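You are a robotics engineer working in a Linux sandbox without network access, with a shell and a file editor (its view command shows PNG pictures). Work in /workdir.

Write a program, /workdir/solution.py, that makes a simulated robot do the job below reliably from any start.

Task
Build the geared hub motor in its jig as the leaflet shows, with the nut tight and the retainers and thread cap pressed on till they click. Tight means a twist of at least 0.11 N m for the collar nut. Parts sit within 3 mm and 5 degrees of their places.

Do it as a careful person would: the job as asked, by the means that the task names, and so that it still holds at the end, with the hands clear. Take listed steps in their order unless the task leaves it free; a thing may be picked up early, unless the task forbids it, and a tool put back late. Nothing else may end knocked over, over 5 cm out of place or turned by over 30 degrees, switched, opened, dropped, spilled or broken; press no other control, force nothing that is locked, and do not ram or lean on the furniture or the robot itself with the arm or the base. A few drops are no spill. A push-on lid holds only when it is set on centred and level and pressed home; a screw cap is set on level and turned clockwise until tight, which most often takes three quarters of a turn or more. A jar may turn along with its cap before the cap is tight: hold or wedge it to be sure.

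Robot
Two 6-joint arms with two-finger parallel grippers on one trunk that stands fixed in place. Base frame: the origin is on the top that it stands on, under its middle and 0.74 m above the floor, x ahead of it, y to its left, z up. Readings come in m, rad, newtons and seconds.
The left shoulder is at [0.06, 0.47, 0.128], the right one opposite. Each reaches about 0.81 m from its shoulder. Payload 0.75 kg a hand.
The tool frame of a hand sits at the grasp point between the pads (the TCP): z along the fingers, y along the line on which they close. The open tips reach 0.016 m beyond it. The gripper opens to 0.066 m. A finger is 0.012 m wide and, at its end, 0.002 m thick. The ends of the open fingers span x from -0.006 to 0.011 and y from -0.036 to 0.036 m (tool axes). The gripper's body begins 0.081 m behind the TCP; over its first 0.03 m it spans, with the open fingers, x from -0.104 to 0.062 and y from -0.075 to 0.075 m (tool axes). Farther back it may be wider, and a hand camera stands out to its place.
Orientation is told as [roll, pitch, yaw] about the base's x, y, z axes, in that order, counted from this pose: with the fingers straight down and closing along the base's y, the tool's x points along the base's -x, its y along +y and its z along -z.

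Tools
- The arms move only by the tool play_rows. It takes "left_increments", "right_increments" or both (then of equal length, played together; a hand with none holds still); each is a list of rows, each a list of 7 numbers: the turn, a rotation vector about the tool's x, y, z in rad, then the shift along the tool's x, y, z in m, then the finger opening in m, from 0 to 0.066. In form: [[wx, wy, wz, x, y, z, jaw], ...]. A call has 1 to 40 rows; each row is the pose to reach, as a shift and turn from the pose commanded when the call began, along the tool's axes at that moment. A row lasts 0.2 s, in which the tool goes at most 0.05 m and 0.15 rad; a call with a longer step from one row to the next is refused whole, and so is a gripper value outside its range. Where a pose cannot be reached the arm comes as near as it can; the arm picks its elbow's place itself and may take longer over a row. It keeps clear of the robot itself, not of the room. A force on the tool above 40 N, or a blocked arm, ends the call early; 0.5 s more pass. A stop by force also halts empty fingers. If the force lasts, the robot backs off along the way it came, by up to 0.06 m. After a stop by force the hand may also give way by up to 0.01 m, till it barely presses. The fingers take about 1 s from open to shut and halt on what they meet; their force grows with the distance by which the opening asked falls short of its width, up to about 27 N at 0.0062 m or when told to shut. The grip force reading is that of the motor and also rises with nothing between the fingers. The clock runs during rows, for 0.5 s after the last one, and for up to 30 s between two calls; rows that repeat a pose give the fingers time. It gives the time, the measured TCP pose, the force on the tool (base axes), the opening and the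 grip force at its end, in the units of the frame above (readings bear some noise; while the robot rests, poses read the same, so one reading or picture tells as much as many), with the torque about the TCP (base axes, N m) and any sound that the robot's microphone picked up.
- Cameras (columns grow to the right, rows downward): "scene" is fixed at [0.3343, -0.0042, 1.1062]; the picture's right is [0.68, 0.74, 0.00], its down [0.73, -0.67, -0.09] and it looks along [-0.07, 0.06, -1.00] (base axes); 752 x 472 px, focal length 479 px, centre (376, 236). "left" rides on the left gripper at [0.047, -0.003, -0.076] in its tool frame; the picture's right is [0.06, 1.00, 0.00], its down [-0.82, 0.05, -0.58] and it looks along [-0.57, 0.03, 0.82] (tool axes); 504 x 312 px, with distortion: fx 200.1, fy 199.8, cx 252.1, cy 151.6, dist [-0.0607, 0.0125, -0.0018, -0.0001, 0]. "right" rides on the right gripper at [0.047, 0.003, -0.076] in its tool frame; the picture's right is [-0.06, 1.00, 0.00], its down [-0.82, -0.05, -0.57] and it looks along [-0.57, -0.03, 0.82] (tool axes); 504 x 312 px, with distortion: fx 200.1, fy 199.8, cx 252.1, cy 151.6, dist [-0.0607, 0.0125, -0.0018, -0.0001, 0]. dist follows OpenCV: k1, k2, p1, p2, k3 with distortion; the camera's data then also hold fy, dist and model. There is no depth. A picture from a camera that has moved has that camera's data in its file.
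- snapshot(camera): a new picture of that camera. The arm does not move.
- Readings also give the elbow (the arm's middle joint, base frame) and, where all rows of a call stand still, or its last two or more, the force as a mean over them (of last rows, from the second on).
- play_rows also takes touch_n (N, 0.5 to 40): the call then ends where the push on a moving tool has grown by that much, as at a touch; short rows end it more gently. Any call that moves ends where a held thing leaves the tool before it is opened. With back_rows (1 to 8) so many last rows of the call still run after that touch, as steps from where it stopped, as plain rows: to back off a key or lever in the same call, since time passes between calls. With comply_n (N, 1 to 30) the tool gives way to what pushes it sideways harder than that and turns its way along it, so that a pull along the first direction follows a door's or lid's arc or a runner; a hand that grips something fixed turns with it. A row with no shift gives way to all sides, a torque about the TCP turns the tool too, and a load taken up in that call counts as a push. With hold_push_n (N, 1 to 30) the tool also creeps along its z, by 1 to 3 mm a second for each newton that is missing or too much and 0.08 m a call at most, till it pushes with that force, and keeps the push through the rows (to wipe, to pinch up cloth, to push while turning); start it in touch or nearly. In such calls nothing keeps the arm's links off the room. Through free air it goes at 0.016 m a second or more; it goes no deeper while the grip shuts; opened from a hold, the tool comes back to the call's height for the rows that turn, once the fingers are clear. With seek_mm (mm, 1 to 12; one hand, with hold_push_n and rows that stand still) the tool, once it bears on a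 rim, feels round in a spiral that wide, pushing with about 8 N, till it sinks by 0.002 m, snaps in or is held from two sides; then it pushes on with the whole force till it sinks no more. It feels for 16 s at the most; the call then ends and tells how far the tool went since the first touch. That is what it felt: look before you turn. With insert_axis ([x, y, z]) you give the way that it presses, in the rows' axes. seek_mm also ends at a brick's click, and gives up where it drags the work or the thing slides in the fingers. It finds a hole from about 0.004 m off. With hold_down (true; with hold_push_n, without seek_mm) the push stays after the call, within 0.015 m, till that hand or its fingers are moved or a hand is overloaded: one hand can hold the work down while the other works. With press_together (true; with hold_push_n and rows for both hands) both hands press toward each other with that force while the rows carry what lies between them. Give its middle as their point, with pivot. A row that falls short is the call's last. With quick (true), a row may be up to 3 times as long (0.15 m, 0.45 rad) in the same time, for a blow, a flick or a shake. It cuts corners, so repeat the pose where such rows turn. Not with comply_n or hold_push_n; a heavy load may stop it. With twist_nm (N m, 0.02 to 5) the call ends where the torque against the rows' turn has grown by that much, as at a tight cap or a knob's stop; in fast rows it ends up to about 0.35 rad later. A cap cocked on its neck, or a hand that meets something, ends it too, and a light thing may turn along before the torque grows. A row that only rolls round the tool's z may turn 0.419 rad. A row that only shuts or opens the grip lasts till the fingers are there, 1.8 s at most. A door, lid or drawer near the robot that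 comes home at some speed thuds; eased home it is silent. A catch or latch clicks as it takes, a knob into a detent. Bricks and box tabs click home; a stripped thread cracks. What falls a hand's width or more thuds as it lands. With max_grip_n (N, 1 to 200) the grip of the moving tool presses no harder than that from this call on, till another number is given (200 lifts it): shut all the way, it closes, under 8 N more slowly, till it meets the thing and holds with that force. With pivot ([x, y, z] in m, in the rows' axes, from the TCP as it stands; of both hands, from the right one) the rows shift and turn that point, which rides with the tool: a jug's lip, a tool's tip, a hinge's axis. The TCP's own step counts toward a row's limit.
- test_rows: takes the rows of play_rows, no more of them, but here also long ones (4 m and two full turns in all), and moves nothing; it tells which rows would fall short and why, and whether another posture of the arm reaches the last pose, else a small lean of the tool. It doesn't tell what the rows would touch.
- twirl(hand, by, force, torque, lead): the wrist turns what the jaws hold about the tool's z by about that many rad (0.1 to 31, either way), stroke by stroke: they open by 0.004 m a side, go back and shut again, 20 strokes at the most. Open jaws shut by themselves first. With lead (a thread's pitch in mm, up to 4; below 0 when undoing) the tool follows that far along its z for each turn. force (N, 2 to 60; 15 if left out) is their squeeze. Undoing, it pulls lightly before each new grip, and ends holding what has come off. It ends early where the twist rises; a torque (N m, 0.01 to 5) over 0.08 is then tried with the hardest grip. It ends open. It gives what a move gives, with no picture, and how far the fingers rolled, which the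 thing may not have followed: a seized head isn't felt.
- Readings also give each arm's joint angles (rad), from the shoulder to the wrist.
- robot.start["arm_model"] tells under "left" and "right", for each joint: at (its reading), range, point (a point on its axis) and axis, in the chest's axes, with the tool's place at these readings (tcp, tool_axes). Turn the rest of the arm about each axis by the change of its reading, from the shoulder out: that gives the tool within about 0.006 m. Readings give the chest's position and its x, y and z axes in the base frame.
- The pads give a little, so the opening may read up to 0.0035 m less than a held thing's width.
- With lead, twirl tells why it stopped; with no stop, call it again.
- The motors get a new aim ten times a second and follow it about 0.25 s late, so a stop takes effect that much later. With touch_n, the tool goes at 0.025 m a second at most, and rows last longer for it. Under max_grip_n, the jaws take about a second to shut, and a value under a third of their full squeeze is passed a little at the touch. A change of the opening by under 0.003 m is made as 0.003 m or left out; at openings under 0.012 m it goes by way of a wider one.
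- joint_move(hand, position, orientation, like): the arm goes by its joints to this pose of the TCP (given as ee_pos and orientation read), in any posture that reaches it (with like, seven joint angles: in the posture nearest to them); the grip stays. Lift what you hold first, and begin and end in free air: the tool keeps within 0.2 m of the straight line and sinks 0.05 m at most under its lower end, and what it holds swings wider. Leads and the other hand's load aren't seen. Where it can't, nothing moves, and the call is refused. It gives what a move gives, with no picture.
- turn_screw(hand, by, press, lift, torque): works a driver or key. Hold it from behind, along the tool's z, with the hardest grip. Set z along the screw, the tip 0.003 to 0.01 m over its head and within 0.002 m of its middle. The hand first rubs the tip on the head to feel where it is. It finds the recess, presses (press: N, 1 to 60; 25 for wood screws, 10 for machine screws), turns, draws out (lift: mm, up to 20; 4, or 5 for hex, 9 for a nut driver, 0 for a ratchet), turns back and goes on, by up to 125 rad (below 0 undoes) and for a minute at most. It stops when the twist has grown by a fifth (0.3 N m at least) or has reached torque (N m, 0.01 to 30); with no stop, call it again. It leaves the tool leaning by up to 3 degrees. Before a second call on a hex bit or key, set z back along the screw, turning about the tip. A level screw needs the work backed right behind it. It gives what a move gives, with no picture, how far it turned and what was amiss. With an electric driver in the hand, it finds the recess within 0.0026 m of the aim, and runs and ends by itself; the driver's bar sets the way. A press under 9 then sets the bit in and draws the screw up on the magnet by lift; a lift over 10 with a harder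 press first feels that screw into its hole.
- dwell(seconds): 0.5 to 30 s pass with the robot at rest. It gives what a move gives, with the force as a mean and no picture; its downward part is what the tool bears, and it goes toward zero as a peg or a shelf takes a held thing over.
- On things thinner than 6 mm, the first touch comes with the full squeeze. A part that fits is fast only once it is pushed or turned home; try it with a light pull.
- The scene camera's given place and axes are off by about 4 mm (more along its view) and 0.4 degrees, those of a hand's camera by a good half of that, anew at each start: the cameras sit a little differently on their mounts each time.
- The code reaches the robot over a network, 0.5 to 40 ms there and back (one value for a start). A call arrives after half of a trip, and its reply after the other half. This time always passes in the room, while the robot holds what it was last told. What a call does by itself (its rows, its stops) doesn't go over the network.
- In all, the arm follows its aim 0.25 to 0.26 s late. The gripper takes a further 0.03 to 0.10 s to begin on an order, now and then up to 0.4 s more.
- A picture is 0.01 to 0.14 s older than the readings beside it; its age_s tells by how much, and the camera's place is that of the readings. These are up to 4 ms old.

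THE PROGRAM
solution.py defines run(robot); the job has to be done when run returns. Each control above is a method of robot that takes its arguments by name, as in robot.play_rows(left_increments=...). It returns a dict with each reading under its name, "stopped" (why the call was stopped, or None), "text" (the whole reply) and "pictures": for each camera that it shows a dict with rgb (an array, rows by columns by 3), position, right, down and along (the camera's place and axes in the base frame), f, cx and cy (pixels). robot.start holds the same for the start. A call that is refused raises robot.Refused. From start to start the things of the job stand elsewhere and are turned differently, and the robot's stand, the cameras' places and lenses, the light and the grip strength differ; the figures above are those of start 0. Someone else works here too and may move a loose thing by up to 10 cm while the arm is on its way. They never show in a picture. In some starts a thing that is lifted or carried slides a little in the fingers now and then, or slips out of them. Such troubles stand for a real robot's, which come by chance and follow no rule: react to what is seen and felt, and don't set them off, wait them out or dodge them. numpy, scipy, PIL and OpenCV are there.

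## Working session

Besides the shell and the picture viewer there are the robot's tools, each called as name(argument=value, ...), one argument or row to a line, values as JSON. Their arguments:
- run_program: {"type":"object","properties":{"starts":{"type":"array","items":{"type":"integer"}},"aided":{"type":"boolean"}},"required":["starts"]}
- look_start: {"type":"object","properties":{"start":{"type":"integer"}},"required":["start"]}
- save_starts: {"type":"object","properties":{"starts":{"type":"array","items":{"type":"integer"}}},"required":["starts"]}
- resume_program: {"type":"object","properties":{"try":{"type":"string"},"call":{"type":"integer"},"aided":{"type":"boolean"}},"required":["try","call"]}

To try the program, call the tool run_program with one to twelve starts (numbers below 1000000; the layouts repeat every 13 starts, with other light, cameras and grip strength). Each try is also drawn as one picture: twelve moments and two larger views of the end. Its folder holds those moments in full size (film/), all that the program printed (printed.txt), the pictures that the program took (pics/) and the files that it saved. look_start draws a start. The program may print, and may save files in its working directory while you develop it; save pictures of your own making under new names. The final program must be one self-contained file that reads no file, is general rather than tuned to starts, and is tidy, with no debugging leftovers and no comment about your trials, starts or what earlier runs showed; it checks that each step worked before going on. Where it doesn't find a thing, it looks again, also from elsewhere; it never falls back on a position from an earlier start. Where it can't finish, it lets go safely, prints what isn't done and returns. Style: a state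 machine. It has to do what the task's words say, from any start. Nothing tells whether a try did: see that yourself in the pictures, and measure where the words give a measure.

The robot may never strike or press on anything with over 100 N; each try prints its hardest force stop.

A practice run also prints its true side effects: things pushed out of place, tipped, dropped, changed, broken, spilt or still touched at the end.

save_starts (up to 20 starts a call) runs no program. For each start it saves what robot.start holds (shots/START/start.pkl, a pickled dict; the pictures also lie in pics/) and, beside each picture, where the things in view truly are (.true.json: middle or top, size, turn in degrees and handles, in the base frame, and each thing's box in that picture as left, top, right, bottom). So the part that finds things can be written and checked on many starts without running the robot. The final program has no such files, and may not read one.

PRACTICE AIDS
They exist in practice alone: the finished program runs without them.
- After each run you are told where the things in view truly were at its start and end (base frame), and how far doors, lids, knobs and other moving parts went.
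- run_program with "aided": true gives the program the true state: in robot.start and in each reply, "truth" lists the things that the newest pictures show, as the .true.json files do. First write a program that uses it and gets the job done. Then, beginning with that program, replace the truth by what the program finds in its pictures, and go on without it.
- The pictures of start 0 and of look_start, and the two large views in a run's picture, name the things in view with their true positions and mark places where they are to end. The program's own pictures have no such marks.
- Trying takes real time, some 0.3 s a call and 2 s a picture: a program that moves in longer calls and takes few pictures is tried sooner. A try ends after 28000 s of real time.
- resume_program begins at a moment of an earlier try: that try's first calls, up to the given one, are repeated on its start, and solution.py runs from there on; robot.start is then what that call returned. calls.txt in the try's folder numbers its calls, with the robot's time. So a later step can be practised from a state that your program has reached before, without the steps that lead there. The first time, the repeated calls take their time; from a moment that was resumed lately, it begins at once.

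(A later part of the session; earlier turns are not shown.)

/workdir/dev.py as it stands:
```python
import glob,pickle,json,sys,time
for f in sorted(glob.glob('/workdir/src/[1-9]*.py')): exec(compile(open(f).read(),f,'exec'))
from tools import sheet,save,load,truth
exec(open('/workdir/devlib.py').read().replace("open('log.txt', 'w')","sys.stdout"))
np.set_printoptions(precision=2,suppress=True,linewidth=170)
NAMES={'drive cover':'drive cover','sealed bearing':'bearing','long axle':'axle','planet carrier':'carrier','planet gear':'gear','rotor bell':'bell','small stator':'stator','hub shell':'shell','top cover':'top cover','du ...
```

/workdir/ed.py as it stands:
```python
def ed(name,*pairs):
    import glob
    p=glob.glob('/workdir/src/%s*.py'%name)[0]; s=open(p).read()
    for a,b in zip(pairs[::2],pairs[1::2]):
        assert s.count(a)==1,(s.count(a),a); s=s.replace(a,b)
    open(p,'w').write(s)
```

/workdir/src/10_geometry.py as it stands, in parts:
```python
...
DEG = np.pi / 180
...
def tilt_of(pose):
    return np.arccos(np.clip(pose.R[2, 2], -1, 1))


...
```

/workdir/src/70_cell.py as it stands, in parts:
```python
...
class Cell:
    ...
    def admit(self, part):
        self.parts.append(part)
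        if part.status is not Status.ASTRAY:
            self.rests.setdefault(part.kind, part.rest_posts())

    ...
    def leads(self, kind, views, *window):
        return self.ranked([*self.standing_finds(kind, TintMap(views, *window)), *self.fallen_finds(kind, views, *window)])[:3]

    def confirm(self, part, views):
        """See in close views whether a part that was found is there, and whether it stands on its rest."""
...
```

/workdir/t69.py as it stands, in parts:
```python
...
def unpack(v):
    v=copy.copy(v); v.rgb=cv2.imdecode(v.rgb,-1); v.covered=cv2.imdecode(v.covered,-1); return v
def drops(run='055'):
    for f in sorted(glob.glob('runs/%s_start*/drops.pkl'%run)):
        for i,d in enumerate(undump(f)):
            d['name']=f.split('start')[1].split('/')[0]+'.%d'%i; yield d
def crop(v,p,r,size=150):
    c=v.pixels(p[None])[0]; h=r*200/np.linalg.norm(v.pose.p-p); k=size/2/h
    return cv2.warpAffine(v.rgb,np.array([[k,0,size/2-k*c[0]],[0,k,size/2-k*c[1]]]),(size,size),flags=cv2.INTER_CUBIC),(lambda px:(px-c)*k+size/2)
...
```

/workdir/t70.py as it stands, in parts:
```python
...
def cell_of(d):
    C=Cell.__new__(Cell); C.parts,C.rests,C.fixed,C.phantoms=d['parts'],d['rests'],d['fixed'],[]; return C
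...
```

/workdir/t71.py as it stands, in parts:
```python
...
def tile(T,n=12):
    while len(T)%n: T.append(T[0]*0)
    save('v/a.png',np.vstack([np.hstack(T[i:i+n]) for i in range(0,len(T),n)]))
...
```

```bash
cd /workdir && cat src/30_edges.py src/40_space.py; cat t71.py
```

```text
# ---------------------------------------------------------------- fitting outlines to pictures

EDGE_STEP = 0.25
EDGE_NOISE = 0.35


class Outline:
    """Points on a body's edges, their tangents, and the change of colour towards the tangent's right."""

    def __init__(self, points, tangents, contrasts):
        self.points = np.asarray(points, float)
        self.tangents = np.broadcast_to(tangents, self.points.shape)
        self.contrasts = np.broadcast_to(contrasts, self.points.shape)

    def only(self, keep):
        return Outline(self.points[keep], self.tangents[keep], self.contrasts[keep])

    @staticmethod
    def join(outlines):
        return Outline(*(np.vstack([getattr(o, name) for o in outlines])
                         for name in ("points", "tangents", "contrasts")))

    def project(self, view, pose):
        """Pixels and unit normals in a view."""
        pixels = view.pixels(pose.apply(self.points))
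        along = unit(view.pixels(pose.apply(self.points + 1e-5 * self.tangents)) - pixels + 1e-12)
        return pixels, np.c_[-along[:, 1], along[:, 0]]


def segment(start, end, count, contrast):
    start, end = np.asarray(start, float), np.asarray(end, float)
    return Outline(np.linspace(start, end, count), unit(end - start), contrast)


def expected_part(change, contrasts):
    """How much of a change of colour is the expected one; no contrast means that any will do."""
    return np.where(contrasts.any(-1), (change * contrasts).sum(-1), np.linalg.norm(change, axis=-1) / 3 ** 0.5)


def edge_strengths(view, pixels, normals, contrasts, reach):
    """Offsets along the normals and the strength of the expected edge at each."""
    offsets = np.arange(-reach - 0.75, reach + 0.76, EDGE_STEP)
    lines = pixels[:, None] + offsets[:, None] * normals[:, None]
    aside = 0.8 * np.c_[normals[:, 1], -normals[:, 0]][:, None]
    colours = sum(sample(view.smooth(), lines + k * aside, cv2.INTER_CUBIC) for k in (-1, 0, 1)) / 3
    return offsets[2:-2], expected_part(colours[:, 4:] - colours[:, :-4], contrasts[:, None])


def find_edges(view, pixels, normals, contrasts, reach):
    """The best edge near each pixel and a weight for it."""
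    offsets, strength = edge_strengths(view, pixels, normals, contrasts, reach)
    middle = strength[:, 1:-1]
    peaks = (middle >= strength[:, :-2]) & (middle > strength[:, 2:])
    merit = peaks * np.maximum(middle, 0) * np.exp(-0.7 * (offsets[1:-1] / reach) ** 2)
    rows, best = np.arange(len(pixels)), merit.argmax(1) + 1
    before, peak, after = (strength[rows, best + k] for k in (-1, 0, 1))
    shift = offsets[best] + EDGE_STEP * np.clip(0.5 * (before - after) / (before - 2 * peak + after - 1e-9), -1, 1)
    weight = (merit.max(1) > 0) * np.clip((peak - 3) / 9, 0, 1)
    return pixels + shift[:, None] * normals, weight


class Fit:
    """A body's pose fitted to edges. The columns of freedom are its likely steps away from the guess."""

    def __init__(self, views, outline_of, guess, freedom, reaches=(3, 2, 1.5, 1.5), start=0.0):
        amounts = np.zeros(freedom.shape[1]) + start
        self.support, self.count = 0.0, 0
        for reach in reaches:
            pose = guess.moved(freedom @ amounts)
            seen = []
            for view in views:
                outline = outline_of(view, pose)
                if len(outline.points):
                    pixels, normals = outline.project(view, pose)
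                    seen.append((view, outline.points, normals,
                                 *find_edges(view, pixels, normals, outline.contrasts, reach)))
            if not seen:
                break
            weight = np.concatenate([entry[4] for entry in seen])

            def misses(step):
                trial = guess.moved(freedom @ (amounts + step))
                return np.concatenate([((view.pixels(trial.apply(points)) - found) * normals).sum(1)
                                       for view, points, normals, found, _ in seen])

            miss, J = slopes(misses, len(amounts), 1e-3)
            step = np.zeros(len(amounts))
            for scale in np.geomspace(reach, 0.3 * reach, 5):
                trust = weight / (1 + ((miss + J @ step) / scale) ** 2) ** 2 / EDGE_NOISE ** 2 / 4
                normal = J.T @ (J * trust[:, None]) + np.eye(len(amounts))
                step = -np.linalg.solve(normal, J.T @ (trust * miss) + amounts)
            amounts = amounts + step
            self.count = len(miss)
            self.support = np.mean(weight * (np.abs(miss + J @ step) < 0.6))
        self.pose = guess.moved(freedom @ amounts)
        self.merit = self.support - 0.006 * amounts @ amounts


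def edge_merits(views, outline_of, guess, steps):
    """For each step away from the guess, how well the outline then lies on edges."""
    turns = Rotation.from_rotvec(steps[:, 3:]).as_matrix() @ guess.R
    merits = [np.zeros((len(steps), 1))]
    for view in views:
        outline = outline_of(view, guess)
        outline = outline.only(slice(None, None, len(outline.points) // 120 + 1))
        if len(outline.points):
            pixels, ahead = (view.pixels(points @ turns.transpose(0, 2, 1) + (guess.p + steps[:, None, :3]))
                             for points in (outline.points, outline.points + 1e-4 * outline.tangents))
            along, slope = unit(ahead - pixels + 1e-12), sample(view.gradient(), pixels)
            change = slope[..., 3:] * along[..., :1] - slope[..., :3] * along[..., 1:]
            merits.append(np.tanh(expected_part(change, outline.contrasts) / 10))
    return np.hstack(merits).mean(1)


def best_fit(views, outline_of, guesses, freedom, tries=600):
    """The best of the fits that begin at the most promising ones of many poses round the guesses."""
    amounts = np.random.default_rng(0).normal(0, 1.2, (tries, freedom.shape[1])) * (np.arange(tries) > 0)[:, None]
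    merits = np.array([edge_merits(views, outline_of, guess, amounts @ freedom.T) for guess in guesses])
    merits -= 0.006 * (amounts ** 2).sum(1)
    fits = []
    for _ in range(4):
        n, best = np.unravel_index(merits.argmax(), merits.shape)
        fits.append(Fit(views, outline_of, guesses[n], freedom, (2.5, 1.5, 1.5), amounts[best]))
        merits[n, np.linalg.norm(amounts - amounts[best], axis=1) < 0.5] = -np.inf
    return max(fits, key=lambda fit: fit.merit)


def freedom(shift, twist=(0, 0, 0), axes=np.eye(3), lever=(0, 0, 0)):
    """Likely shifts along and turns about the given axes, as steps of a pose that lies a lever off the pivot."""
    steps = np.kron(np.eye(2), axes) * np.r_[shift, twist]
    steps[:3] += np.cross(steps[3:].T, lever).T
    return steps[:, steps.any(0)]


FINGER_EDGES = np.array([[[14.22, 12.04, -8], [9.89, 3.34, 13]],
                         [[7, 0, 15.9], [1.5, 0, 15.7]],
                         [[-1.34, 0.23, 13], [-13.44, 3.57, -20]]]) * MM


FINGER_BLOCKS = np.array([[[9.3, 0, 16], [9.3, 2.2, 16], [0, 0, 16], [0, 2.2, 16],
                           [20, 5, -40], [20, 24, -40], [-22, 5, -42], [-22, 24, -42]],
                          [[24, 6, -37], [24, 25, -37], [27, 7, -50], [27, 26, -50],
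                           [18, 7, -68], [18, 27, -68], [-24, 6, -56], [-24, 26, -56]]]) * MM


def cover_fingers(view, hand, width):
    """Mark the pixels that the fingers hide."""
    for block in FINGER_BLOCKS:
        for side in (-1, 1):
            corners = (block + [0, width / 2, 0]) * [1, side, 1]
            points = np.linspace(corners[:, None], corners, 8).reshape(-1, 3)
            pixels = np.clip(view.pixels(hand.apply(points)), -900, 1400)
            cv2.fillConvexPoly(view.covered, cv2.convexHull(np.int32(np.rint(pixels))), 1)
    view.covered = cv2.dilate(view.covered, np.ones((5, 5), np.uint8))


def finger_outline(width):
    edges = []
    for side in (-1, 1):
        for ends, count in zip(FINGER_EDGES, (20, 8, 24)):
            start, end = ((ends + [0, width / 2, 0]) * [1, side, 1])[::side]
            edges.append(segment(start, end, count, [0, 1, 0]))
    return Outline.join(edges)


def find_fingers(views, mount, width):
    """The hand's pose in its camera's axes, from the open fingers' outline in the mean of some views."""
    mean = copy.copy(views[0])
    mean.rgb = np.mean([view.rgb for view in views], 0)
    mean.pose = Pose(CAMERA_ON_HAND + [0, mount.p[1], 0], mount.R)
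    outline = finger_outline(width)
    fit = Fit([mean], lambda view, pose: outline, Pose(), freedom([3 * MM] * 3, [0.3 * DEG] * 3), (14, 7, 3, 1.5, 1.5))
    return mean.pose.inverse() @ fit.pose, fit.support


# ---------------------------------------------------------------- free space

TIP = np.array([4.5, 0, 16]) * MM
FINGER_SECTIONS = np.array([[16, 0, 9, 0, 2], [0, -6, 12.5, 1.5, 8.7], [-20, -13.4, 17, 3.6, 17],
                            [-40, -22, 25, 5, 24], [-52, -25, 27, 6, 26], [-72, -20, 18, 7, 27]])
HAND_BOXES = [(-21, 18, 77, -96, -72), (18, 38, 10, -92, -82), (38, 63, 14, -94, -70), (-38, -21, 40, -94, -84),
              (-108, -84, 25, -125, -92), (-84, -62, 25, -138, -99), (-62, -25, 25, -132, -108)]
ARM_FEET = ((0.06, 0.47), (0.06, -0.47))


def post(centre, top, radius, half=(0, 0), yaw=0.0):
    """An upright obstacle: a rectangle of given half sides, grown by a radius."""
    return [centre[0], centre[1], top, radius, *half, yaw]


# The camera pole, and the arms' feet with their boxes and eight-sided plates.
FIXED_POSTS = np.array([post((0, 0), 0.062, 0.05), post((0, 0), 0.11, 0.034), post((-0.012, 0), 0.2, 0.03), post((-0.05, 0), 1.0, 0.045)]
                       + [post(foot, top, radius) for foot in ARM_FEET for top, radius in ((0.085, 0.075), (0.19, 0.06))]
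                       + [post((x - 0.13, y), 0.072, 0.003, (0.07, 0.05)) for x, y in ARM_FEET]
                       + [post(foot, 0.022, 0.003, (0.098, 0.039), n * 45 * DEG) for foot in ARM_FEET for n in range(4)])


def fixed_posts(views):
    """All that stands fixed. The leaflet leans back behind the pole, as far to the sides as no view shows the bench there."""
    line = np.linspace([-0.16, -0.33, 0], [-0.16, 0.33, 0], 67)
    hidden = np.ones(len(line), bool)
    for view in views:
        hidden &= ~view.sees(line) | (sample(tints_of(view)[..., 0].copy(), view.pixels(line)) < 0.8)
    right, left = (line[hidden] if hidden.any() else line)[[0, -1], 1]
    leaflet = [post((-0.27 - 0.35 * z, (left + right) / 2), z + 0.05, 0, (0.2, (left - right) / 2 + 0.025)) for z in np.arange(6) * 0.05]
    return np.array([*FIXED_POSTS, *leaflet])


def box_points(x0, x1, half, z0, z1):
    axes = [np.linspace(a, b, int((b - a) / 8) + 2) for a, b in ((x0, x1), (-half, half))]
    return np.stack(np.meshgrid(*axes, [z0, z1]), -1).reshape(-1, 3)


def finger_points():
    heights = np.r_[np.arange(16, -20, -4), np.arange(-20, -73, -8)]
    sections = np.array([np.interp(-heights, -FINGER_SECTIONS[:, 0], column) for column in FINGER_SECTIONS.T]).T
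    return np.array([[x, y, z] for z, x0, x1, y0, y1 in sections for x in np.linspace(x0, x1, 5) for y in (y0, y1)])


FINGER_POINTS = finger_points() * MM
BODY_POINTS = np.vstack([box_points(*box) for box in HAND_BOXES]) * MM
WRIST_POINTS = np.linspace([0, 0, -0.128], [0, 0, -0.2], 4)


def balls(points, radius):
    return np.c_[points, np.full(len(points), radius)]


@functools.lru_cache(16)
def hand_balls(width):
    """The hand as balls (x, y, z, radius) in its own axes."""
    finger = FINGER_POINTS + [0, width / 2, 0]
    return np.vstack([balls(finger, 0), balls(finger * [1, -1, 1], 0), balls(BODY_POINTS, 3 * MM), balls(WRIST_POINTS, 0.036)])


def solid_hand(width):
    """The hand with the room between its fingers filled, so that nothing gets between them."""
    return np.vstack([hand_balls(width), hand_balls(width / 3)[:2 * len(FINGER_POINTS):3]])


def load_balls(shape, pose):
    """A held part as balls."""
    points = [[*radius * heading(angle)[:2], z] for _, radius, bottom, top in shape.tubes
              for z in np.linspace(bottom, top, int((top - bottom) / 0.012) + 2)
              for angle in np.linspace(0, 2 * np.pi, int(radius / 0.0015) + 4, endpoint=False)]
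    return balls(pose.apply(points), 2 * MM)


def gaps_aside(x, y, posts):
    """For each post and point, the level distance between them."""
    px, py, _, radius, half_x, half_y, yaw = posts.T[..., None]
    along = np.abs((x - px) * np.cos(yaw) + (y - py) * np.sin(yaw)) - half_x
    across = np.abs((y - py) * np.cos(yaw) - (x - px) * np.sin(yaw)) - half_y
    return np.hypot(np.maximum(along, 0), np.maximum(across, 0)) + np.minimum(np.maximum(along, across), 0) - radius


def gaps(cloud, pose, posts):
    """For each ball that rides on a pose, its gap to the bench or the nearest post."""
    x, y, z = pose.apply(cloud[:, :3]).T.astype(np.float32)
    reach = np.hypot(x - x.mean(), y - y.mean()).max() + 0.045
    near = posts[(posts[:, 2] > z.min() - 0.045) & (gaps_aside(x.mean(), y.mean(), posts)[:, 0] < reach)].astype(np.float32)
    aside, above = gaps_aside(x, y, near), z - near[:, 2:3]
    apart = np.where((aside > 0) & (above > 0), np.hypot(aside, above), np.maximum(aside, above))
    return np.minimum(z, apart.min(0, initial=1)) - cloud[:, 3]


def hand_at(point, R, tip=TIP):
    """The hand's pose with given axes and a point of it, by default the middle between its fingertips, at a point."""
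    return Pose(point - R @ tip, R)
import sys; B2=sys.argv[1:]
from t70 import *
def attitudes(most):
    return [turn(UP*az)@turn([0,t,0]) for t in np.arange(0,most+1,22.5)*DEG for az in np.linspace(0,2*np.pi,int(15*np.sin(t)+1.5),endpoint=False)]
def fit_fallen(C,kind,middle,views,PX=10):
    shape=SHAPES[kind]; half=Pose(-UP*shape.height/2); outline=C.outline_of(Part(kind,Pose(middle)))
    guesses=[Pose(middle,R)@half for R in attitudes(90 if shape.reversible else 180 if shape.radius<.02 else 45)]
    size=200*shape.radius/np.linalg.norm(views[0].pose.p-middle)
    coarse=[v.shrunk(min(1,PX/200/shape.radius*np.linalg.norm(v.pose.p-middle))) for v in views]
    rough=sorted((best_fit(coarse,outline,[g],freedom(np.array([1,1,1.5])*(0.001+0.15*shape.radius),[8*DEG]*3),800) for g in guesses),key=lambda f:-f.merit)[:4]
    period=STOCK[kind][1]*DEG
    fits=[best_fit(views,outline,[r.pose@upright((0,0,0),y) for y in np.unique(np.arange(12)*period/12)],freedom([0.001+.03*shape.radius]*3,[5*DEG]*3),1000) for r in rough]
    return max(zip(fits,rough),key=lambda p:p[0].support+p[1].support)
def show(v,C,kind,pose,txt,centre=None):
    sh=SHAPES[kind]; im,f=crop(v,pose.apply(UP*sh.height/2) if centre is None else centre,sh.radius*1.3+.008,130); o=C.outline_of(Part(kind,pose))(v,pose)
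    for p in f(v.pixels(pose.apply(o.points))): cv2.circle(im,tuple(np.rint(p).astype(int).tolist()),0,(255,0,255))
    cv2.putText(im,txt,(2,10),0,.35,(0,255,255)); return im
def tile(T,n=12):
    while len(T)%n: T.append(T[0]*0)
    save('v/a.png',np.vstack([np.hstack(T[i:i+n]) for i in range(0,len(T),n)]))
if __name__=='__main__':
  T=[]; rng=np.random.default_rng(1)
  for d in drops():
    if d['kind']=='axle' or not d['truth'] or len(d['views'])<4 or d['name'] in('1.1','10.4','7.0','10.10','10.11','8.12'): continue
    C=cell_of(d); V=[unpack(v) for v in d['views'][3:]+d['views'][1:2]]; t0=time.time(); sh=SHAPES[d['kind']]
    off=rng.normal(0,1,3)*[1,1,1.5]*(.001+.1*sh.radius)
    f,r=fit_fallen(C,d['kind'],d['truth']['centre']+off,V,*map(int,B2))
    print(d['name'],d['kind'],d['truth']['tilt'],'off',np.round(off*1e3),'s %.2f %.2f'%(r.support,f.support),'tilt %.0f'%(tilt_of(f.pose)/DEG),np.round((f.pose.apply(UP*sh.height/2)-d['truth']['centre'])*1e3,1),'%.0fs'%(time.time()-t0))
    T+=[show(v,C,d['kind'],f.pose,d['name']) for v in V[:2]]
  tile(T)
```

```bash
cd /workdir && python - <<'E'
from ed import ed
ed('60',"slope = np.sin(tilt_of(self.stand))","slope = np.sin(tilt_of(self.pose)) * self.toppled")
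E
(python t28.py a 3 7 > v/o1.txt 2>&1 &  python t30.py 5 10 > v/o2.txt 2>&1; wait); cat v/o1.txt v/o2.txt
```

```text
3 25s missing [] bad [] axle (np.float64(90.0), np.float64(0.3)) jig -0.5 car50 she43
7 26s missing [] bad [] axle (np.float64(90.0), np.float64(0.0)) jig -0.4 car46 she49 spa52
5 28s driv r-0 m4.5 T6.8/8.3|bell r-40 m3.9|stat l-0 m4.2 T7.5/8.6|shel l-0 m4.3 T2.4/8.5
10 27s bell r-40 m4.0|stat l20 m3.8 T7.8/8.6|top  l-0 m4.2 T5.1/8.3
```

```bash
cd /workdir && cat > t72.py <<'E'
import sys; B3=sys.argv[1:]
from t71 import *
k,n=map(int,B3[:2])
D=[d for d in drops() if d['kind']!='axle' and d['truth'] and (len(d['views'])>3 or len(B3)>2)]
for d in D[k::n]:
    C=cell_of(d); V=[unpack(v) for v in d['views'][:3]]; t0=time.time()
    L=C.leads(d['kind'],V,d['at'][:2]-.18,d['at'][:2]+.18); e=[p.middle-d['truth']['centre'] for p in L]
    s='%s %s %d leads %s'%(d['name'],d['kind'],d['truth']['tilt'],[(p.status.name[0],int(np.linalg.norm(x)*1e3)) for p,x in zip(L,e)])+' %.0fs'%(time.time()-t0)
    good=[p for p,x in zip(L,e) if np.linalg.norm(x)<.02]
    if good and len(d['views'])>3:
        p=good[0]; C.admit(p); t0=time.time(); ok=C.confirm(p,[unpack(v) for v in d['views'][3:]+d['views'][1:2]])
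        s+=' -> %s %s tilt %.0f %s %.0fs'%(ok,p.status.name,tilt_of(p.pose)/DEG,np.round((p.middle-d['truth']['centre'])*1e3,1),time.time()-t0)
    print(s,'z%.0f'%(d['truth']['centre'][2]*1e3),'far %.0f'%(1e3*np.linalg.norm((d['truth']['centre']-d['at'])[:2])),flush=True)
E
(python t72.py 0 2 > v/o1.txt 2>&1 &  python t72.py 1 2 > v/o2.txt 2>&1; wait); cat v/o1.txt v/o2.txt
```

```text
1.1 seal 129 leads [('A', 225), ('A', 208)] 24s z26 far 18
1.7 washer 0 leads [('A', 0), ('A', 114), ('A', 129)] 17s -> True LOOSE tilt 1 [ 0.2  0.1 -0. ] 5s z8 far 71
1.10 stator 5 leads [('A', 0), ('A', 0), ('A', 0)] 14s -> True ASTRAY tilt 5 [-0.4  0.4 -0.7] 3s z60 far 25
10.0 bearing 67 leads [('A', 244), ('A', 216), ('A', 8)] 21s -> True ASTRAY tilt 45 [ 1.  -4.   0.7] 5s z26 far 27
10.10 carrier 159 leads [('A', 166), ('A', 247)] 20s z20 far 72
4.0 retainer 90 leads [('L', 3), ('A', 11), ('A', 2)] 21s -> True ASTRAY tilt 83 [ 0.4 -0.1 -0.3] 10s z7 far 142
5.3 washer 22 leads [('A', 0), ('A', 164), ('A', 114)] 24s -> True ASTRAY tilt 24 [ 1.4  0.1 -1.4] 6s z7 far 60
5.11 bell 36 leads [('A', 1), ('A', 65)] 15s -> True ASTRAY tilt 36 [-0.5  0.1 -0.4] 3s z27 far 72
7.0 bearing 0 leads [] 3s z15 far 39
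7.4 gear 90 leads [('A', 74), ('A', 75), ('A', 135)] 24s z28 far 34
7.11 carrier 17 leads [('A', 189), ('A', 106)] 18s z30 far 39
8.5 washer 0 leads [('A', 0), ('A', 128), ('L', 130)] 20s -> True LOOSE tilt 2 [ 0.6 -0.2 -0.6] 6s z8 far 62
8.12 bell 173 leads [('A', 27)] 12s z30 far 157
1.3 bearing 56 leads [('A', 213)] 5s z26 far 22
1.8 gear 90 leads [('A', 260), ('A', 164), ('A', 156)] 18s z28 far 23
1.11 bell 36 leads [('A', 0)] 14s -> True ASTRAY tilt 36 [-0.6 -0.2 -0.3] 4s z27 far 70
10.4 retainer 0 leads [('A', 194), ('A', 185), ('A', 48)] 34s z15 far 22
10.11 bell 180 leads [('A', 21)] 5s z34 far 165
4.4 gear 90 leads [('A', 429), ('A', 411), ('A', 450)] 18s z18 far 234
5.8 gear 22 leads [('A', 313), ('A', 0), ('A', 0)] 26s -> True ASTRAY tilt 18 [ 1.3 -0.4 -2.5] 7s z12 far 89
6.0 retainer 0 leads [('A', 193), ('A', 186), ('A', 46)] 34s z15 far 32
7.1 gear 0 leads [('A', 1), ('A', 118), ('A', 258)] 22s -> True LOOSE tilt 0 [-0.6 -0.6  0.2] 6s z6 far 80
7.9 spacer 90 leads [('A', 1), ('A', 2), ('A', 291)] 18s -> True ASTRAY tilt 39 [-4.5  0.6 -2.6] 5s z10 far 96
7.12 bell 36 leads [('A', 0)] 16s -> True ASTRAY tilt 36 [ 0.1 -0.3 -0.3] 4s z27 far 53
8.6 spacer 90 leads [('A', 285), ('A', 277), ('A', 248)] 12s z10 far 199
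```

```bash
cd /workdir && cat > t73.py <<'E'
import sys; B3=sys.argv[1:]
from t71 import *
T=[]
for d in drops():
    if d['name'] in B3:
        for v in d['views'][1:2]+d['views'][3:5]:
            im=crop(unpack(v),d['truth']['centre'],.06,170)[0]; cv2.putText(im,'%s %s %d'%(d['name'],d['kind'][:4],d['truth']['tilt']),(2,12),0,.4,(255,0,255)); T.append(im)
tile(T,9)
E
python t73.py 1.1 10.0 7.0 7.4 1.3 1.8 10.4 6.0 7.11 4.4 7.9 8.6
```

```text
(no output)
```

View /workdir/v/a.png

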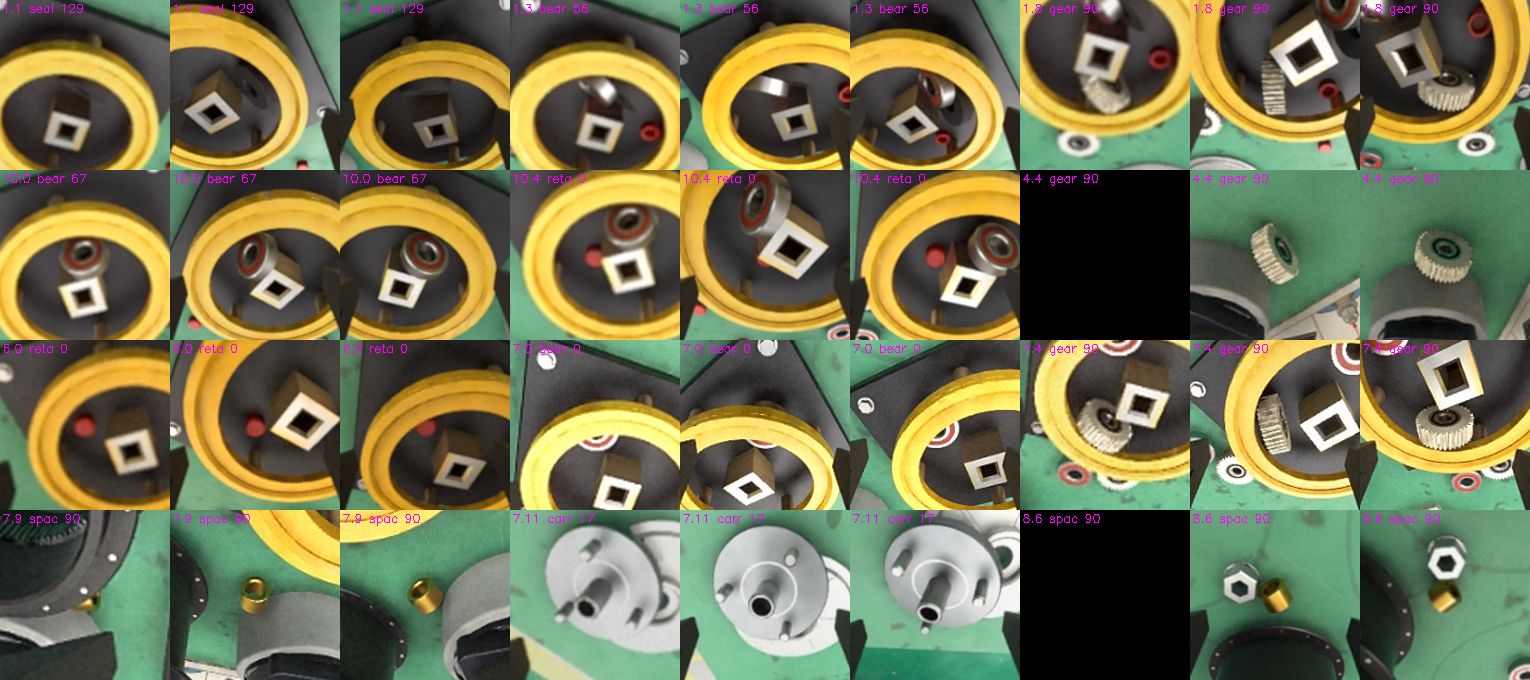

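```bash
cd /workdir && cat ev.py && python ev.py 2>&1 | tail -20; cat runs/056_start*/log.txt | grep ' fit ' | sed -E 's/.*fit (.*) s([0-9.]+) n([0-9]+).*/\3 \1 \2/' | sort -n | head -12
```

```text
import sys,glob,re
for r in sorted(sum([glob.glob('runs/%s_start*'%a) for a in sys.argv[1:]],[])):
    st=''; out=[]
    for l in open(r+'/log.txt'):
        if re.match(r'[A-Z_]+ \d',l): st=' '.join(l.split()[:3])+'#'+l.split('call ')[1].split()[0]
        if 'SETBACK' in l and re.search('left the tool|has left',l) and not st.startswith(('PRESS',)) and not ('bell' in st and '047' in r): out.append(st)
    if out: print(r[5:],out)
0 axle 0.00
0 axle 0.00
0 axle 0.00
0 axle 0.00
0 axle 0.00
0 axle 0.00
0 axle 0.00
0 axle 0.00
0 axle 0.00
0 axle 0.00
0 axle 0.00
0 axle 0.00
```

```bash
cd /workdir && cat src/50_arm.py
```

```text
# ---------------------------------------------------------------- moving an arm

OPEN = 0.066
FRICTION_BAND = np.array([2.4, 3.4, 7.3, 2.4, 3.3, 3.0]) * 1e-3     # rad
BAND_GROWTH = np.array([0, 1.6, 0, 0, 0, 0]) * 1e-3                 # rad per N m
OWN_SAG = np.array([0, 2.5, 2.4, 6.9, 4.7, 0]) * 1e-3               # rad per N m of the arm's own weight
JOINT_GIVE = np.array([0, 3.7, 3.4, 17.5, 6.0, 30]) * 1e-3          # rad per N m of a load
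REST_NOISE = np.r_[[0.5 * MM] * 3, [3e-3] * 3]
WORK_MIDDLE = np.array([0.3, 0, 0.2])
MOST_TORQUE = 10.2
HEAVY_JOINTS = np.array([0, 1, 1, 0, 0, 0])
ROW_SHIFT, ROW_TURN = 0.035, 0.11
GENTLE_STRIDE = 2.2 * MM
ARM_SPAN = 0.606
WRIST = np.array([0, 0, -0.2])
SAFE_GAP = 9 * MM
FOOT_GAP = 0.016
FOOT_PROBES = np.array([[2, 39, -13, 93], [2, -39, -13, 93], [-2, 33, -86, 123], [-2, -33, -86, 123]]) * MM
BENCH_FRONT = 0.33
NO_LOAD = np.zeros((0, 4))


class Setback(Exception):
    """A step did not work as planned."""


def strides(a, b, shift, twist):
    """How many steps of a given shift and turn lie between two poses."""
    step = b.minus(a)
    return max(np.linalg.norm(step[:3]) / shift, np.linalg.norm(step[3:]) / twist)


def way_length(a, b):
    """About how far the hand's parts move between two stances."""
    return np.linalg.norm((b - a) * [0.5, 1, 1, 0.15, 0.15, 0.15]) + 0.15 * abs((b - a)[[0, 3]].sum())


def find_way(start, end, allowed, leans):
    """Stances from start to end with only allowed ones between them, or None. Two trees grow if no simple way is free."""

    def free(a, b):
        knots = np.linspace(a, b, int(way_length(a, b) / 0.012) + 3)[1:]
        return all(allowed(knot) for knot in knots[np.argsort(np.arange(len(knots))[::-1] % 5, kind="stable")])

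    def branch(tree, index):
        return [] if index < 0 else [tree[index][0], *branch(tree, tree[index][1])]

    def grow(tree, target, limit):
        index = int(np.argmin([way_length(node, target) for node, _ in tree]))
        base = tree[index][0]
        count = int(way_length(base, target) / 0.04) + 1
        for n in range(1, min(count, limit) + 1):
            node = base + (target - base) * n / count
            if not free(tree[index][0], node):
                return index, False
            tree.append((node, index))
            index = len(tree) - 1
        return index, count <= limit

    def shortened(way):
        skip = next(n for n in range(len(way) - 1, 0, -1) if n == 1 or free(way[0], way[n]))
        return [way[0], *(shortened(way[skip:]) if skip < len(way) - 1 else way[-1:])]

    if free(start, end):
        return [start, end]
    for lift in np.arange(0, 0.09, 0.02):
        top = max(start[2], end[2]) + lift
        way = [start, *(np.r_[stance[:2], top, stance[3:]] for stance in (start, end) if stance[2] < top), end]
        if all(map(free, way, way[1:])):
            return shortened(way)
    chance = np.random.default_rng(0)
    low, high = np.minimum(start, end), np.maximum(start, end)
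    trees = [(start, -1)], [(end, -1)]
    for attempt in range(600):
        spread = min(0.3 + attempt / 100, 2)
        target = chance.uniform(np.r_[low[:5] - spread * np.array([0.3, 0.15, 0, 0.5, 0]), min(low[5], *leans)],
                                np.r_[high[:5] + spread * np.array([0.3, 0.05, 0.12, 0.5, 0]), max(high[5], *leans)])
        side = attempt % 2
        tips = {side: grow(trees[side], target, 4)[0]}
        tips[1 - side], met = grow(trees[1 - side], trees[side][tips[side]][0], 99)
        if met:
            return shortened(shortened(branch(trees[1], tips[1])[::-1] + branch(trees[0], tips[0])[1:])[::-1])
    return None


class Slack:
    """How far the joints rest from their aims. To sag and friction a Kalman filter adds a shift of all aims and each joint's lag."""

    def __init__(self, model):
        self.model, self.weight = model, 0.0
        self.state, self.doubt = np.zeros(12), np.eye(12) * 1.5e-3 ** 2
        self.restart(3e-3)

    def restart(self, spread):
        """The commanded pose is known anew, to within a spread."""
        self.state[:6] = self.doubt[:6] = self.doubt[:, :6] = 0
        self.doubt[:6, :6] = np.eye(6) * spread ** 2

    def mix(self, q):
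        return np.c_[np.linalg.inv(self.model.jacobian(q, WORK_MIDDLE)), np.eye(6)]

    def lead(self, q, side=0, pushes=0):
        """The aim's lead over joints that have moved to some side and bear the torques of a push."""
        own, load = self.model.weight_torques(q), self.model.load_torques(q, self.weight) + pushes
        band = FRICTION_BAND + BAND_GROWTH * np.abs(own + 0.7 * load)
        return self.mix(q) @ self.state - OWN_SAG * own - JOINT_GIVE * load + side * band

    def learn(self, q, lead, side):
        self.doubt += np.diag(np.r_[[0.05e-3] * 6, [0.4e-3] * 6] ** 2)
        moved = np.flatnonzero(side)
        if len(moved):
            mix, surprise = self.mix(q)[moved], (lead - self.lead(q, side))[moved]
            scatter = np.linalg.inv(self.model.jacobian(q))[moved] * REST_NOISE
            spread = mix @ self.doubt @ mix.T + scatter @ scatter.T + np.eye(len(moved)) * 0.6e-3 ** 2
            oddness = surprise @ np.linalg.solve(spread, surprise) / (6 + 2 * len(moved))
            gain = self.doubt @ mix.T @ np.linalg.inv(spread) / max(oddness, 1)
            self.state += gain @ surprise
            self.doubt -= gain @ mix @ self.doubt


class Arm:
    """One arm with its gripper and camera. Goals are true poses of the hand."""

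    def __init__(self, robot, hand):
        self.robot, self.hand = robot, hand
        self.sounds = []
        self.model = ArmModel(robot.start, hand)
        self.shoulder = self.model.points[1]
        self.note(robot.start)
        self.model.mount = self.read.inverse() @ View(robot.start["pictures"][hand]).read
        self.model.fingers = self.model.mount.inverse()
        self.slack, self.side = Slack(self.model), np.zeros(6)
        self.aim = self.q + self.slack.lead(self.q)
        self.jaw = OPEN
        self.load = NO_LOAD
        self.bench_colour = None

    def note(self, reply):
        self.reply = {key: value for key, value in reply.items() if key != "pictures"}
        angles = reply[self.hand + "_orientation"]
        self.read = Pose(reply[self.hand + "_ee_pos"], Rotation.from_euler("xyz", angles).as_matrix() @ FINGERS_DOWN)
        self.q = self.model.solve(self.read, np.array(reply[self.hand + "_joint angles"])[JOINTS])[0]
        self.width = reply[self.hand + "_gripper_width"]
        self.force, self.torque = (np.array(reply[self.hand + name]) for name in ("_ft_force", "_wrist_torque"))
        if reply.get("heard"):
            self.sounds.append(str(reply["heard"]))

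    @property
    def pose(self):
        return self.model.true_hand(self.q)

    def bearing(self, point):
        return np.arctan2(point[1] - self.shoulder[1], point[0] - self.shoulder[0])

    def joints_for(self, goal, near=None):
        return self.model.solve(goal, self.q if near is None else near, self.model.true_hand)[0]

    def spans(self, goal, slack=1.0):
        return 0.16 < np.linalg.norm(goal.apply(WRIST) - self.shoulder) < ARM_SPAN - slack * 0.011

    def burden(self, q, weight):
        """The torque that the shoulder has to lift."""
        return (self.model.weight_torques(q) + self.model.load_torques(q, weight))[1]

    def posture(self, goal, posts, slack=1.0, weight=0.0):
        """Rough joint angles for a pose, if they keep some slack to the arm's limits and its links off the posts."""
        if not self.spans(goal, slack):
            return None
        q, elbow, wrist = self.model.rough_joints(goal)
        low, high = self.model.limits.T
        if (q < low + slack * 0.08).any() or (q > high - slack * 0.08).any() or q[4] < 0.2 + slack * 0.2 or abs(q[3]) > 2:
            return None
        if weight and self.burden(q, weight) > MOST_TORQUE - slack * 0.4:
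            return None
        links = np.vstack([np.linspace(elbow, wrist, 9), np.linspace(self.shoulder, elbow, 9)[4:]])
        return q if gaps(balls(links - elbow, 0.036), Pose(elbow), posts).min() > slack * 4 * MM else None

    def foot_gap(self, pose):
        """About how much nearer to its own arm's foot the robot lets the hand come."""
        x, y, z = (pose.apply(FOOT_PROBES[:, :3]) - at_height(self.shoulder, 0)).T
        return (np.hypot(np.maximum(np.hypot(x, y) - 0.035, 0), np.maximum(z - 0.057, 0)) - FOOT_PROBES[:, 3]).min()

    def over(self, pose, by):
        """A higher pose: straight up, or back along the fingers where that keeps the hand off its own arm's foot."""
        ways = UP, pose.R[:, 2] / pose.R[2, 2]
        return max((pose.moved(way * by) for way in ways), key=lambda higher: min(self.foot_gap(higher), FOOT_GAP))

    def rows(self, aims):
        origin = self.model.forward(self.aim).inverse()
        steps = [origin @ self.model.forward(aim) for aim in aims]
        return {self.hand + "_increments": [[*turn_of(step.R).tolist(), *step.p.tolist(), float(self.jaw)] for step in steps]}

    def may_go(self, *goals):
        """Whether the robot would let the hand go through some nearby poses, even a little nearer to the arm's foot."""
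        nearer = [goal.moved(-4 * MM * heading(self.bearing(goal.p))) for goal in goals]
        aims = [q + self.slack.lead(q) for q in map(self.joints_for, nearer)]
        return "every row is in reach" in self.robot.test_rows(**self.rows(aims))["text"]

    def play(self, aims, **options):
        """Send joint aims as rows."""
        path = [self.aim]
        for aim in aims:
            count = int(strides(self.model.forward(path[-1]), self.model.forward(aim), 0.046, 0.14)) + 1
            path += list(np.linspace(path[-1], aim, count + 1)[1:])
        for first in range(1, len(path), 40):
            self.note(self.robot.play_rows(**self.rows(path[first:first + 40]), **options))
            self.aim = path[first:first + 40][-1]
            if self.reply["stopped"]:
                self.aim = self.q
                self.slack.restart(0.5e-3)
                raise Setback(f"the {self.hand} arm was stopped: {self.reply['stopped']}")
            if "out of reach" in self.reply["text"]:
                self.slack.restart(8e-3)
                self.aim = self.q + self.slack.lead(self.q)
                raise Setback(f"the {self.hand} arm fell short")

    def follow(self, path, learn=True):
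        """Run through joint angles, aiming beyond each joint's friction in the way that it goes."""
        last, side, aims = self.q, 0.5 * np.sign(self.side) * HEAVY_JOINTS, []
        for q in path:
            moving = np.abs(q - last) > 5e-4
            side, last = np.where(moving, np.sign(q - last), side), np.where(moving, q, last)
            aims.append(q + self.slack.lead(q, side))
        self.side = side
        self.play(aims)
        if learn:
            self.slack.learn(self.q, self.aim - self.q, np.trunc(side))

    def line(self, goal, stride=0.015, learn=True):
        """Go to a pose on a straight line, by a stride a row."""
        start, path = self.pose, [self.q]
        step = goal.minus(start)
        count = int(strides(start, goal, stride, ROW_TURN)) + 1
        for n in range(1, count + 1):
            path.append(self.joints_for(start.moved(step * n / count), path[-1]))
        self.follow(path[1:], learn)

    def bend(self):
        """Draw a stretched arm in. While the wrist is at the end of its range, the elbow can only go upwards."""
        if not self.spans(self.pose):
            bent = self.model.rough_joints(self.pose.moved(-0.03 * heading(self.bearing(self.pose.p))))[0]
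            path = np.linspace(self.aim, bent, 8)
            path[:, 4] = self.model.limits[4, 1]
            self.slack.restart(5e-3)
            self.play([*path, bent])

    def rise(self, by):
        self.line(raised(self.pose, by), 0.01, learn=False)

    def settle(self, goal, point=TIP, across=0.6 * MM, height=2 * MM, tries=3):
        """Bring a point of the hand to its place in the goal; the wrist takes up small misses."""
        for _ in range(tries):
            pose = self.pose
            miss = np.r_[goal.apply(point) - pose.apply(point), goal.minus(pose)[3:]]
            coarse = abs(miss[2]) > height or np.linalg.norm(miss[3:5]) > 0.9 * DEG
            if not coarse and np.linalg.norm(miss[:2]) < across:
                break
            weight = 1 / np.array([0.1 * MM, 0.1 * MM, 0.5 * MM, 0.4 * DEG, 0.4 * DEG, 1 * DEG])
            free = np.array([1, coarse, coarse, 1, 1, 1])
            J = weight[:, None] * self.model.jacobian(self.q, self.read.apply(point)) * free
            self.follow([self.q + np.linalg.solve(J.T @ J + 1e3 * np.eye(6), J.T @ (weight * miss))])

    def bear(self, goal, point=TIP, force=0.0, fix=0.0):
        """Aim at a pose, with a downward force on a point of the hand beyond what the joints' friction takes."""
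        q = self.joints_for(goal)
        pushes = force * self.model.jacobian(q, self.model.forward(q).apply(point))[2]
        self.side = np.clip((q - self.q) / 1e-3, -1, 1)
        aim = q + self.slack.lead(q, self.side, pushes) + fix
        self.play([*np.linspace(self.aim, aim, 3 + int(strides(self.pose, goal, 4 * MM, 1)))[1:], aim])

    def ease(self):
        """Stay where the hand is, without pushing."""
        self.bear(self.pose)

    def feed(self, track, point, floor, stride, most, least=0.0):
        """Take a point of the hand down a track, which gives the hand's pose for each of its heights.

        The push grows only where the hand stalls: up to most on the way, and up to least on the floor. A sound ends it.
        """
        force, fix, stalls, heard = 0.0, np.zeros(6), 0, len(self.sounds)
        for _ in range(60):
            pose = self.pose
            z, push = pose.apply(point)[2], max(self.force[2] + self.slack.weight, force - 6, 0)
            down = z < floor + 0.8 * MM
            if len(self.sounds) > heard or (down and push >= least) or (stalls > 1 and push >= most):
                break
            miss = np.r_[track(z).apply(point) - pose.apply(point), track(z).minus(pose)[3:]]
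            fix = 0.7 * fix + 0.3 * np.linalg.solve(self.model.jacobian(self.q, self.read.apply(point)), miss)
            step = min(GENTLE_STRIDE if stalls else stride, max(z - floor, 0) + 1 * MM)
            force += 3.5 * (down or stalls > 1)
            self.bear(track(z - step), point, force, fix)
            progress = z - self.pose.apply(point)[2]
            stalls = stalls + 1 if progress < max(step / 4, 0.5 * MM) else 0
            force = max(0, force - 700 * max(progress - step, 0))

    def spin(self, by):
        """Turn the hand clockwise, as seen from above, by its last joint alone."""
        step = -np.sign(self.model.jacobian(self.q)[5, 5]) * np.eye(6)[5]
        self.play(self.aim + np.outer(np.linspace(0, by, int(abs(by) / 0.13) + 2)[1:], step))

    def stance(self, pose):
        """A pose as the fingertips' bearing, distance and height, and the hand's twist, roll and lean."""
        tip = pose.apply(TIP)
        azimuth, roll, pitch = Rotation.from_matrix(pose.R @ FINGERS_DOWN).as_euler("ZXY")
        bearing = self.bearing(tip)
        return np.array([bearing, np.linalg.norm((tip - self.shoulder)[:2]), tip[2], wrap(azimuth - bearing), roll, -pitch])

    def pose_at(self, stance):
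        bearing, distance, z, twist, roll, lean = stance
        return hand_at(at_height(self.shoulder + distance * heading(bearing), z), attitude(bearing + twist, lean, roll))

    def gate(self, pose, cloud, posts):
        """The nearby pose by which a tight spot is best entered or left."""
        best, first = pose, gaps(cloud, pose, posts).min()
        if first < 1.5 * SAFE_GAP:
            ways = [UP] + [unit(heading(azimuth_of(pose) + a) + rise * UP) for a in np.arange(12) * 30 * DEG for rise in (0, 1)]
            rated = []
            for way in ways:
                rooms = np.array([gaps(cloud, pose.moved(way * far), posts).min() for far in np.linspace(0.008, 0.048, 6)])
                if rooms.min() > min(first - 1 * MM, SAFE_GAP) and rooms[-1] > first:
                    rated.append((np.minimum(rooms, 2 * SAFE_GAP) @ [1, 1, 1, 1, 1, 5], pose.moved(way * 0.048)))
            rated.sort(key=lambda entry: -entry[0])
            best = next((gate for _, gate in rated if self.posture(gate, posts, 0.5, self.slack.weight) is not None), pose)
        return best

    def travel(self, goal, posts, pace=1.0):
        """Go to a pose by a way that keeps clear of the posts and keeps a held part upright."""
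        cloud = np.vstack([solid_hand(round(max(self.width, self.jaw), 3)), self.load])

        def easy(pose):
            return self.posture(pose, posts, 0.1, self.slack.weight) is not None

        def allowed(stance):
            pose = self.pose_at(stance)
            return (pose.p[0] < farthest and (easy(pose) or way_length(start, stance) < grace)
                    and gaps(cloud, pose, posts).min() > least and self.foot_gap(pose) > closest)

        if strides(self.pose, goal, 0.008, 0.03) < 1:
            return self.line(goal)
        leaving, entrance = self.gate(self.pose, cloud, posts), self.gate(goal, cloud, posts)
        least = min(SAFE_GAP, *(gaps(cloud, pose, posts).min() - 1 * MM for pose in (leaving, entrance)))
        closest = min(FOOT_GAP, *(self.foot_gap(pose) - 1 * MM for pose in (leaving, entrance)))
        farthest = max(BENCH_FRONT, leaving.p[0], entrance.p[0]) + 0.01 if len(self.load) else np.inf
        start, end, grace = self.stance(leaving), self.stance(entrance), 0 if easy(leaving) else 0.03
        way = find_way(start, end, allowed, start[5:] if len(self.load) else (-10 * DEG, 30 * DEG))
        if way is None:
            raise Setback(f"no free way for the {self.hand} arm")
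        path = [self.q]
        for a, b in zip([self.stance(self.pose), *way], way):
            count = int(way_length(a, b) / ROW_SHIFT / pace) + 4 if way_length(a, b) > 1 * MM else 1
            for share in (1 - np.cos(np.linspace(0, np.pi, count)[1:])) / 2:
                path.append(self.joints_for(self.pose_at(a + share * (b - a)), path[-1]))
        self.follow(path[1:] + path[-1:])
        if entrance is not goal:
            self.line(goal, 0.01)

    def grip(self, jaw, force=200):
        """Shut the fingers with a force, or bring them to an opening."""
        self.jaw = jaw
        self.play([self.aim] * 2, max_grip_n=force)

    def unload(self, jaw):
        """Open the fingers; the aim loses what it allowed for the weight."""
        relief = JOINT_GIVE * self.model.load_torques(self.q, self.slack.weight)
        self.jaw, self.load, self.slack.weight = jaw, NO_LOAD, 0.0
        self.play([self.aim, self.aim + relief], max_grip_n=200)

    def snapshot(self):
        view = View(self.robot.snapshot(camera=self.hand)["pictures"][self.hand])
        view.hand, view.width = self.hand, self.width
        view.q = self.model.solve(view.read @ self.model.mount.inverse(), self.q)[0]
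        view.pose = self.model.true_camera(view.q)
        cover_fingers(view, view.pose @ self.model.fingers, self.width)
        bench = view.rgb[bench_mask(view.rgb) > 0]
        if len(bench) > 10000 or self.bench_colour is None:
            self.bench_colour = np.median(bench, 0)
        view.bench_colour = self.bench_colour
        return view
```

```bash
cd /workdir && ls runs | sed 's/_.*//' | uniq | tr '\n' ' '; python ev.py 04[0-9] 05[0-4] 056 2>&1 | tail -20; cat runs/056_start*/log.txt | grep ' fit ' | sed -E 's/.*fit (.*) s([0-9.]+) n([0-9]+).*/\3 \1 \2/' | grep -v axle | sort -n | head -8;  cat runs/056_start*/log.txt | grep ' fit axle' | sed -E 's/.*fit (.*) s([0-9.]+) n([0-9]+).*/\3/' | sort -n | uniq -c | head -12 | tr '\n' ' '; cat devlib.py; df -h /workdir | tail -1
```

```text
002 003 004 005 006 007 008 009 010 011 012 013 014 015 016 017 018 019 020 021 022 023 024 025 026 027 028 029 030 031 032 033 034 035 036 037 038 039 040 041 042 043 044 045 046 047 048 049 050 051 052 055 056 057 058 059 048_start29 ['GRASP 14 bearing#690', 'CARRY 18 nut#938']
048_start30 ['GRASP 13 top#582', 'CARRY 14 bearing#640']
050_start37 ['GRASP 0 drive#69']
052_start49 ['CARRY 12 shell#630', 'CARRY 17 washer#891']
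056_start53 ['CARRY 3 carrier#219']
056_start54 ['CARRY 17 washer#850']
41 retainer 0.84
41 retainer 0.90
41 retainer 0.98
41 retainer 1.00
41 retainer 1.00
42 retainer 0.43
42 retainer 0.64
42 retainer 0.65
     18 0       4 49       4 50       1 51       1 62       3 64       1 65       4 66       3 67       1 68       1 69       1 70 

# ---- development only
import pickle, time, sys, os
np.set_printoptions(precision=2, suppress=True, linewidth=200)
_LOG = open('log.txt', 'w')
def log(*a): print(*a, file=_LOG, flush=True)
class Spy:
    def __init__(s, robot): s.r = robot; s.start = robot.start; s.n = 0; s.Refused = robot.Refused; s.rec = []
    def __getattr__(s, name):
        def f(**k):
            o = getattr(s.r, name)(**k); s.n += 1
            s.rec.append((name, k, {a: b for a, b in o.items() if a != 'pictures'}))
            return o
        return f
class _P(pickle.Pickler):
    def persistent_id(s, o): return 'robot' if isinstance(o, Spy) else None
    def reducer_override(s, o):
        if isinstance(o, View): o.blurred = None
        if isinstance(o, type) and globals().get(o.__name__) is o and o.__module__ == Pose.__module__: return (eval, (o.__name__,))
        return NotImplemented
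def dump(path, obj):
    with open(path, 'wb') as f: _P(f).dump(obj)
def undump(path, spy=None):
    class U(pickle.Unpickler):
        def persistent_load(s, i): return spy
        def find_class(s, m, n):
            if n == 'eval': return lambda k: globals()[k]
            return super().find_class(m, n)
    return U(open(path, 'rb')).load()
def overlay(v, shape, pose, size=330, pad=1.2, extra=(), centre=None, r=None):
    c = pose.apply([0, 0, shape.height / 2]) if centre is None else centre; u = v.pixels(c)
    r = (r or np.hypot(shape.radius, shape.height / 2)) * 200 / v.pose.local(c)[2] * pad
    g = np.stack(np.meshgrid(np.linspace(r, -r, size), np.linspace(r, -r, size)), -1) + u
    im = sample(v.rgb, g, cv2.INTER_CUBIC)[..., ::-1].copy()
    for (sh, P), col in zip([(shape, pose)] + list(extra), [(255, 0, 255), (255, 255, 0), (0, 128, 255)]):
        o = sh.outline(v, P)
        if len(o.points):
            for p in v.pixels(P.apply(o.points)): cv2.circle(im, tuple(np.int32(np.clip((r - (p - u)) / 2 / r * (size - 1), -999, 999) * 16)), 16, col, -1, cv2.LINE_AA, 4)
    return im
/dev/vda        252G  7.8G   74G  10% /
```

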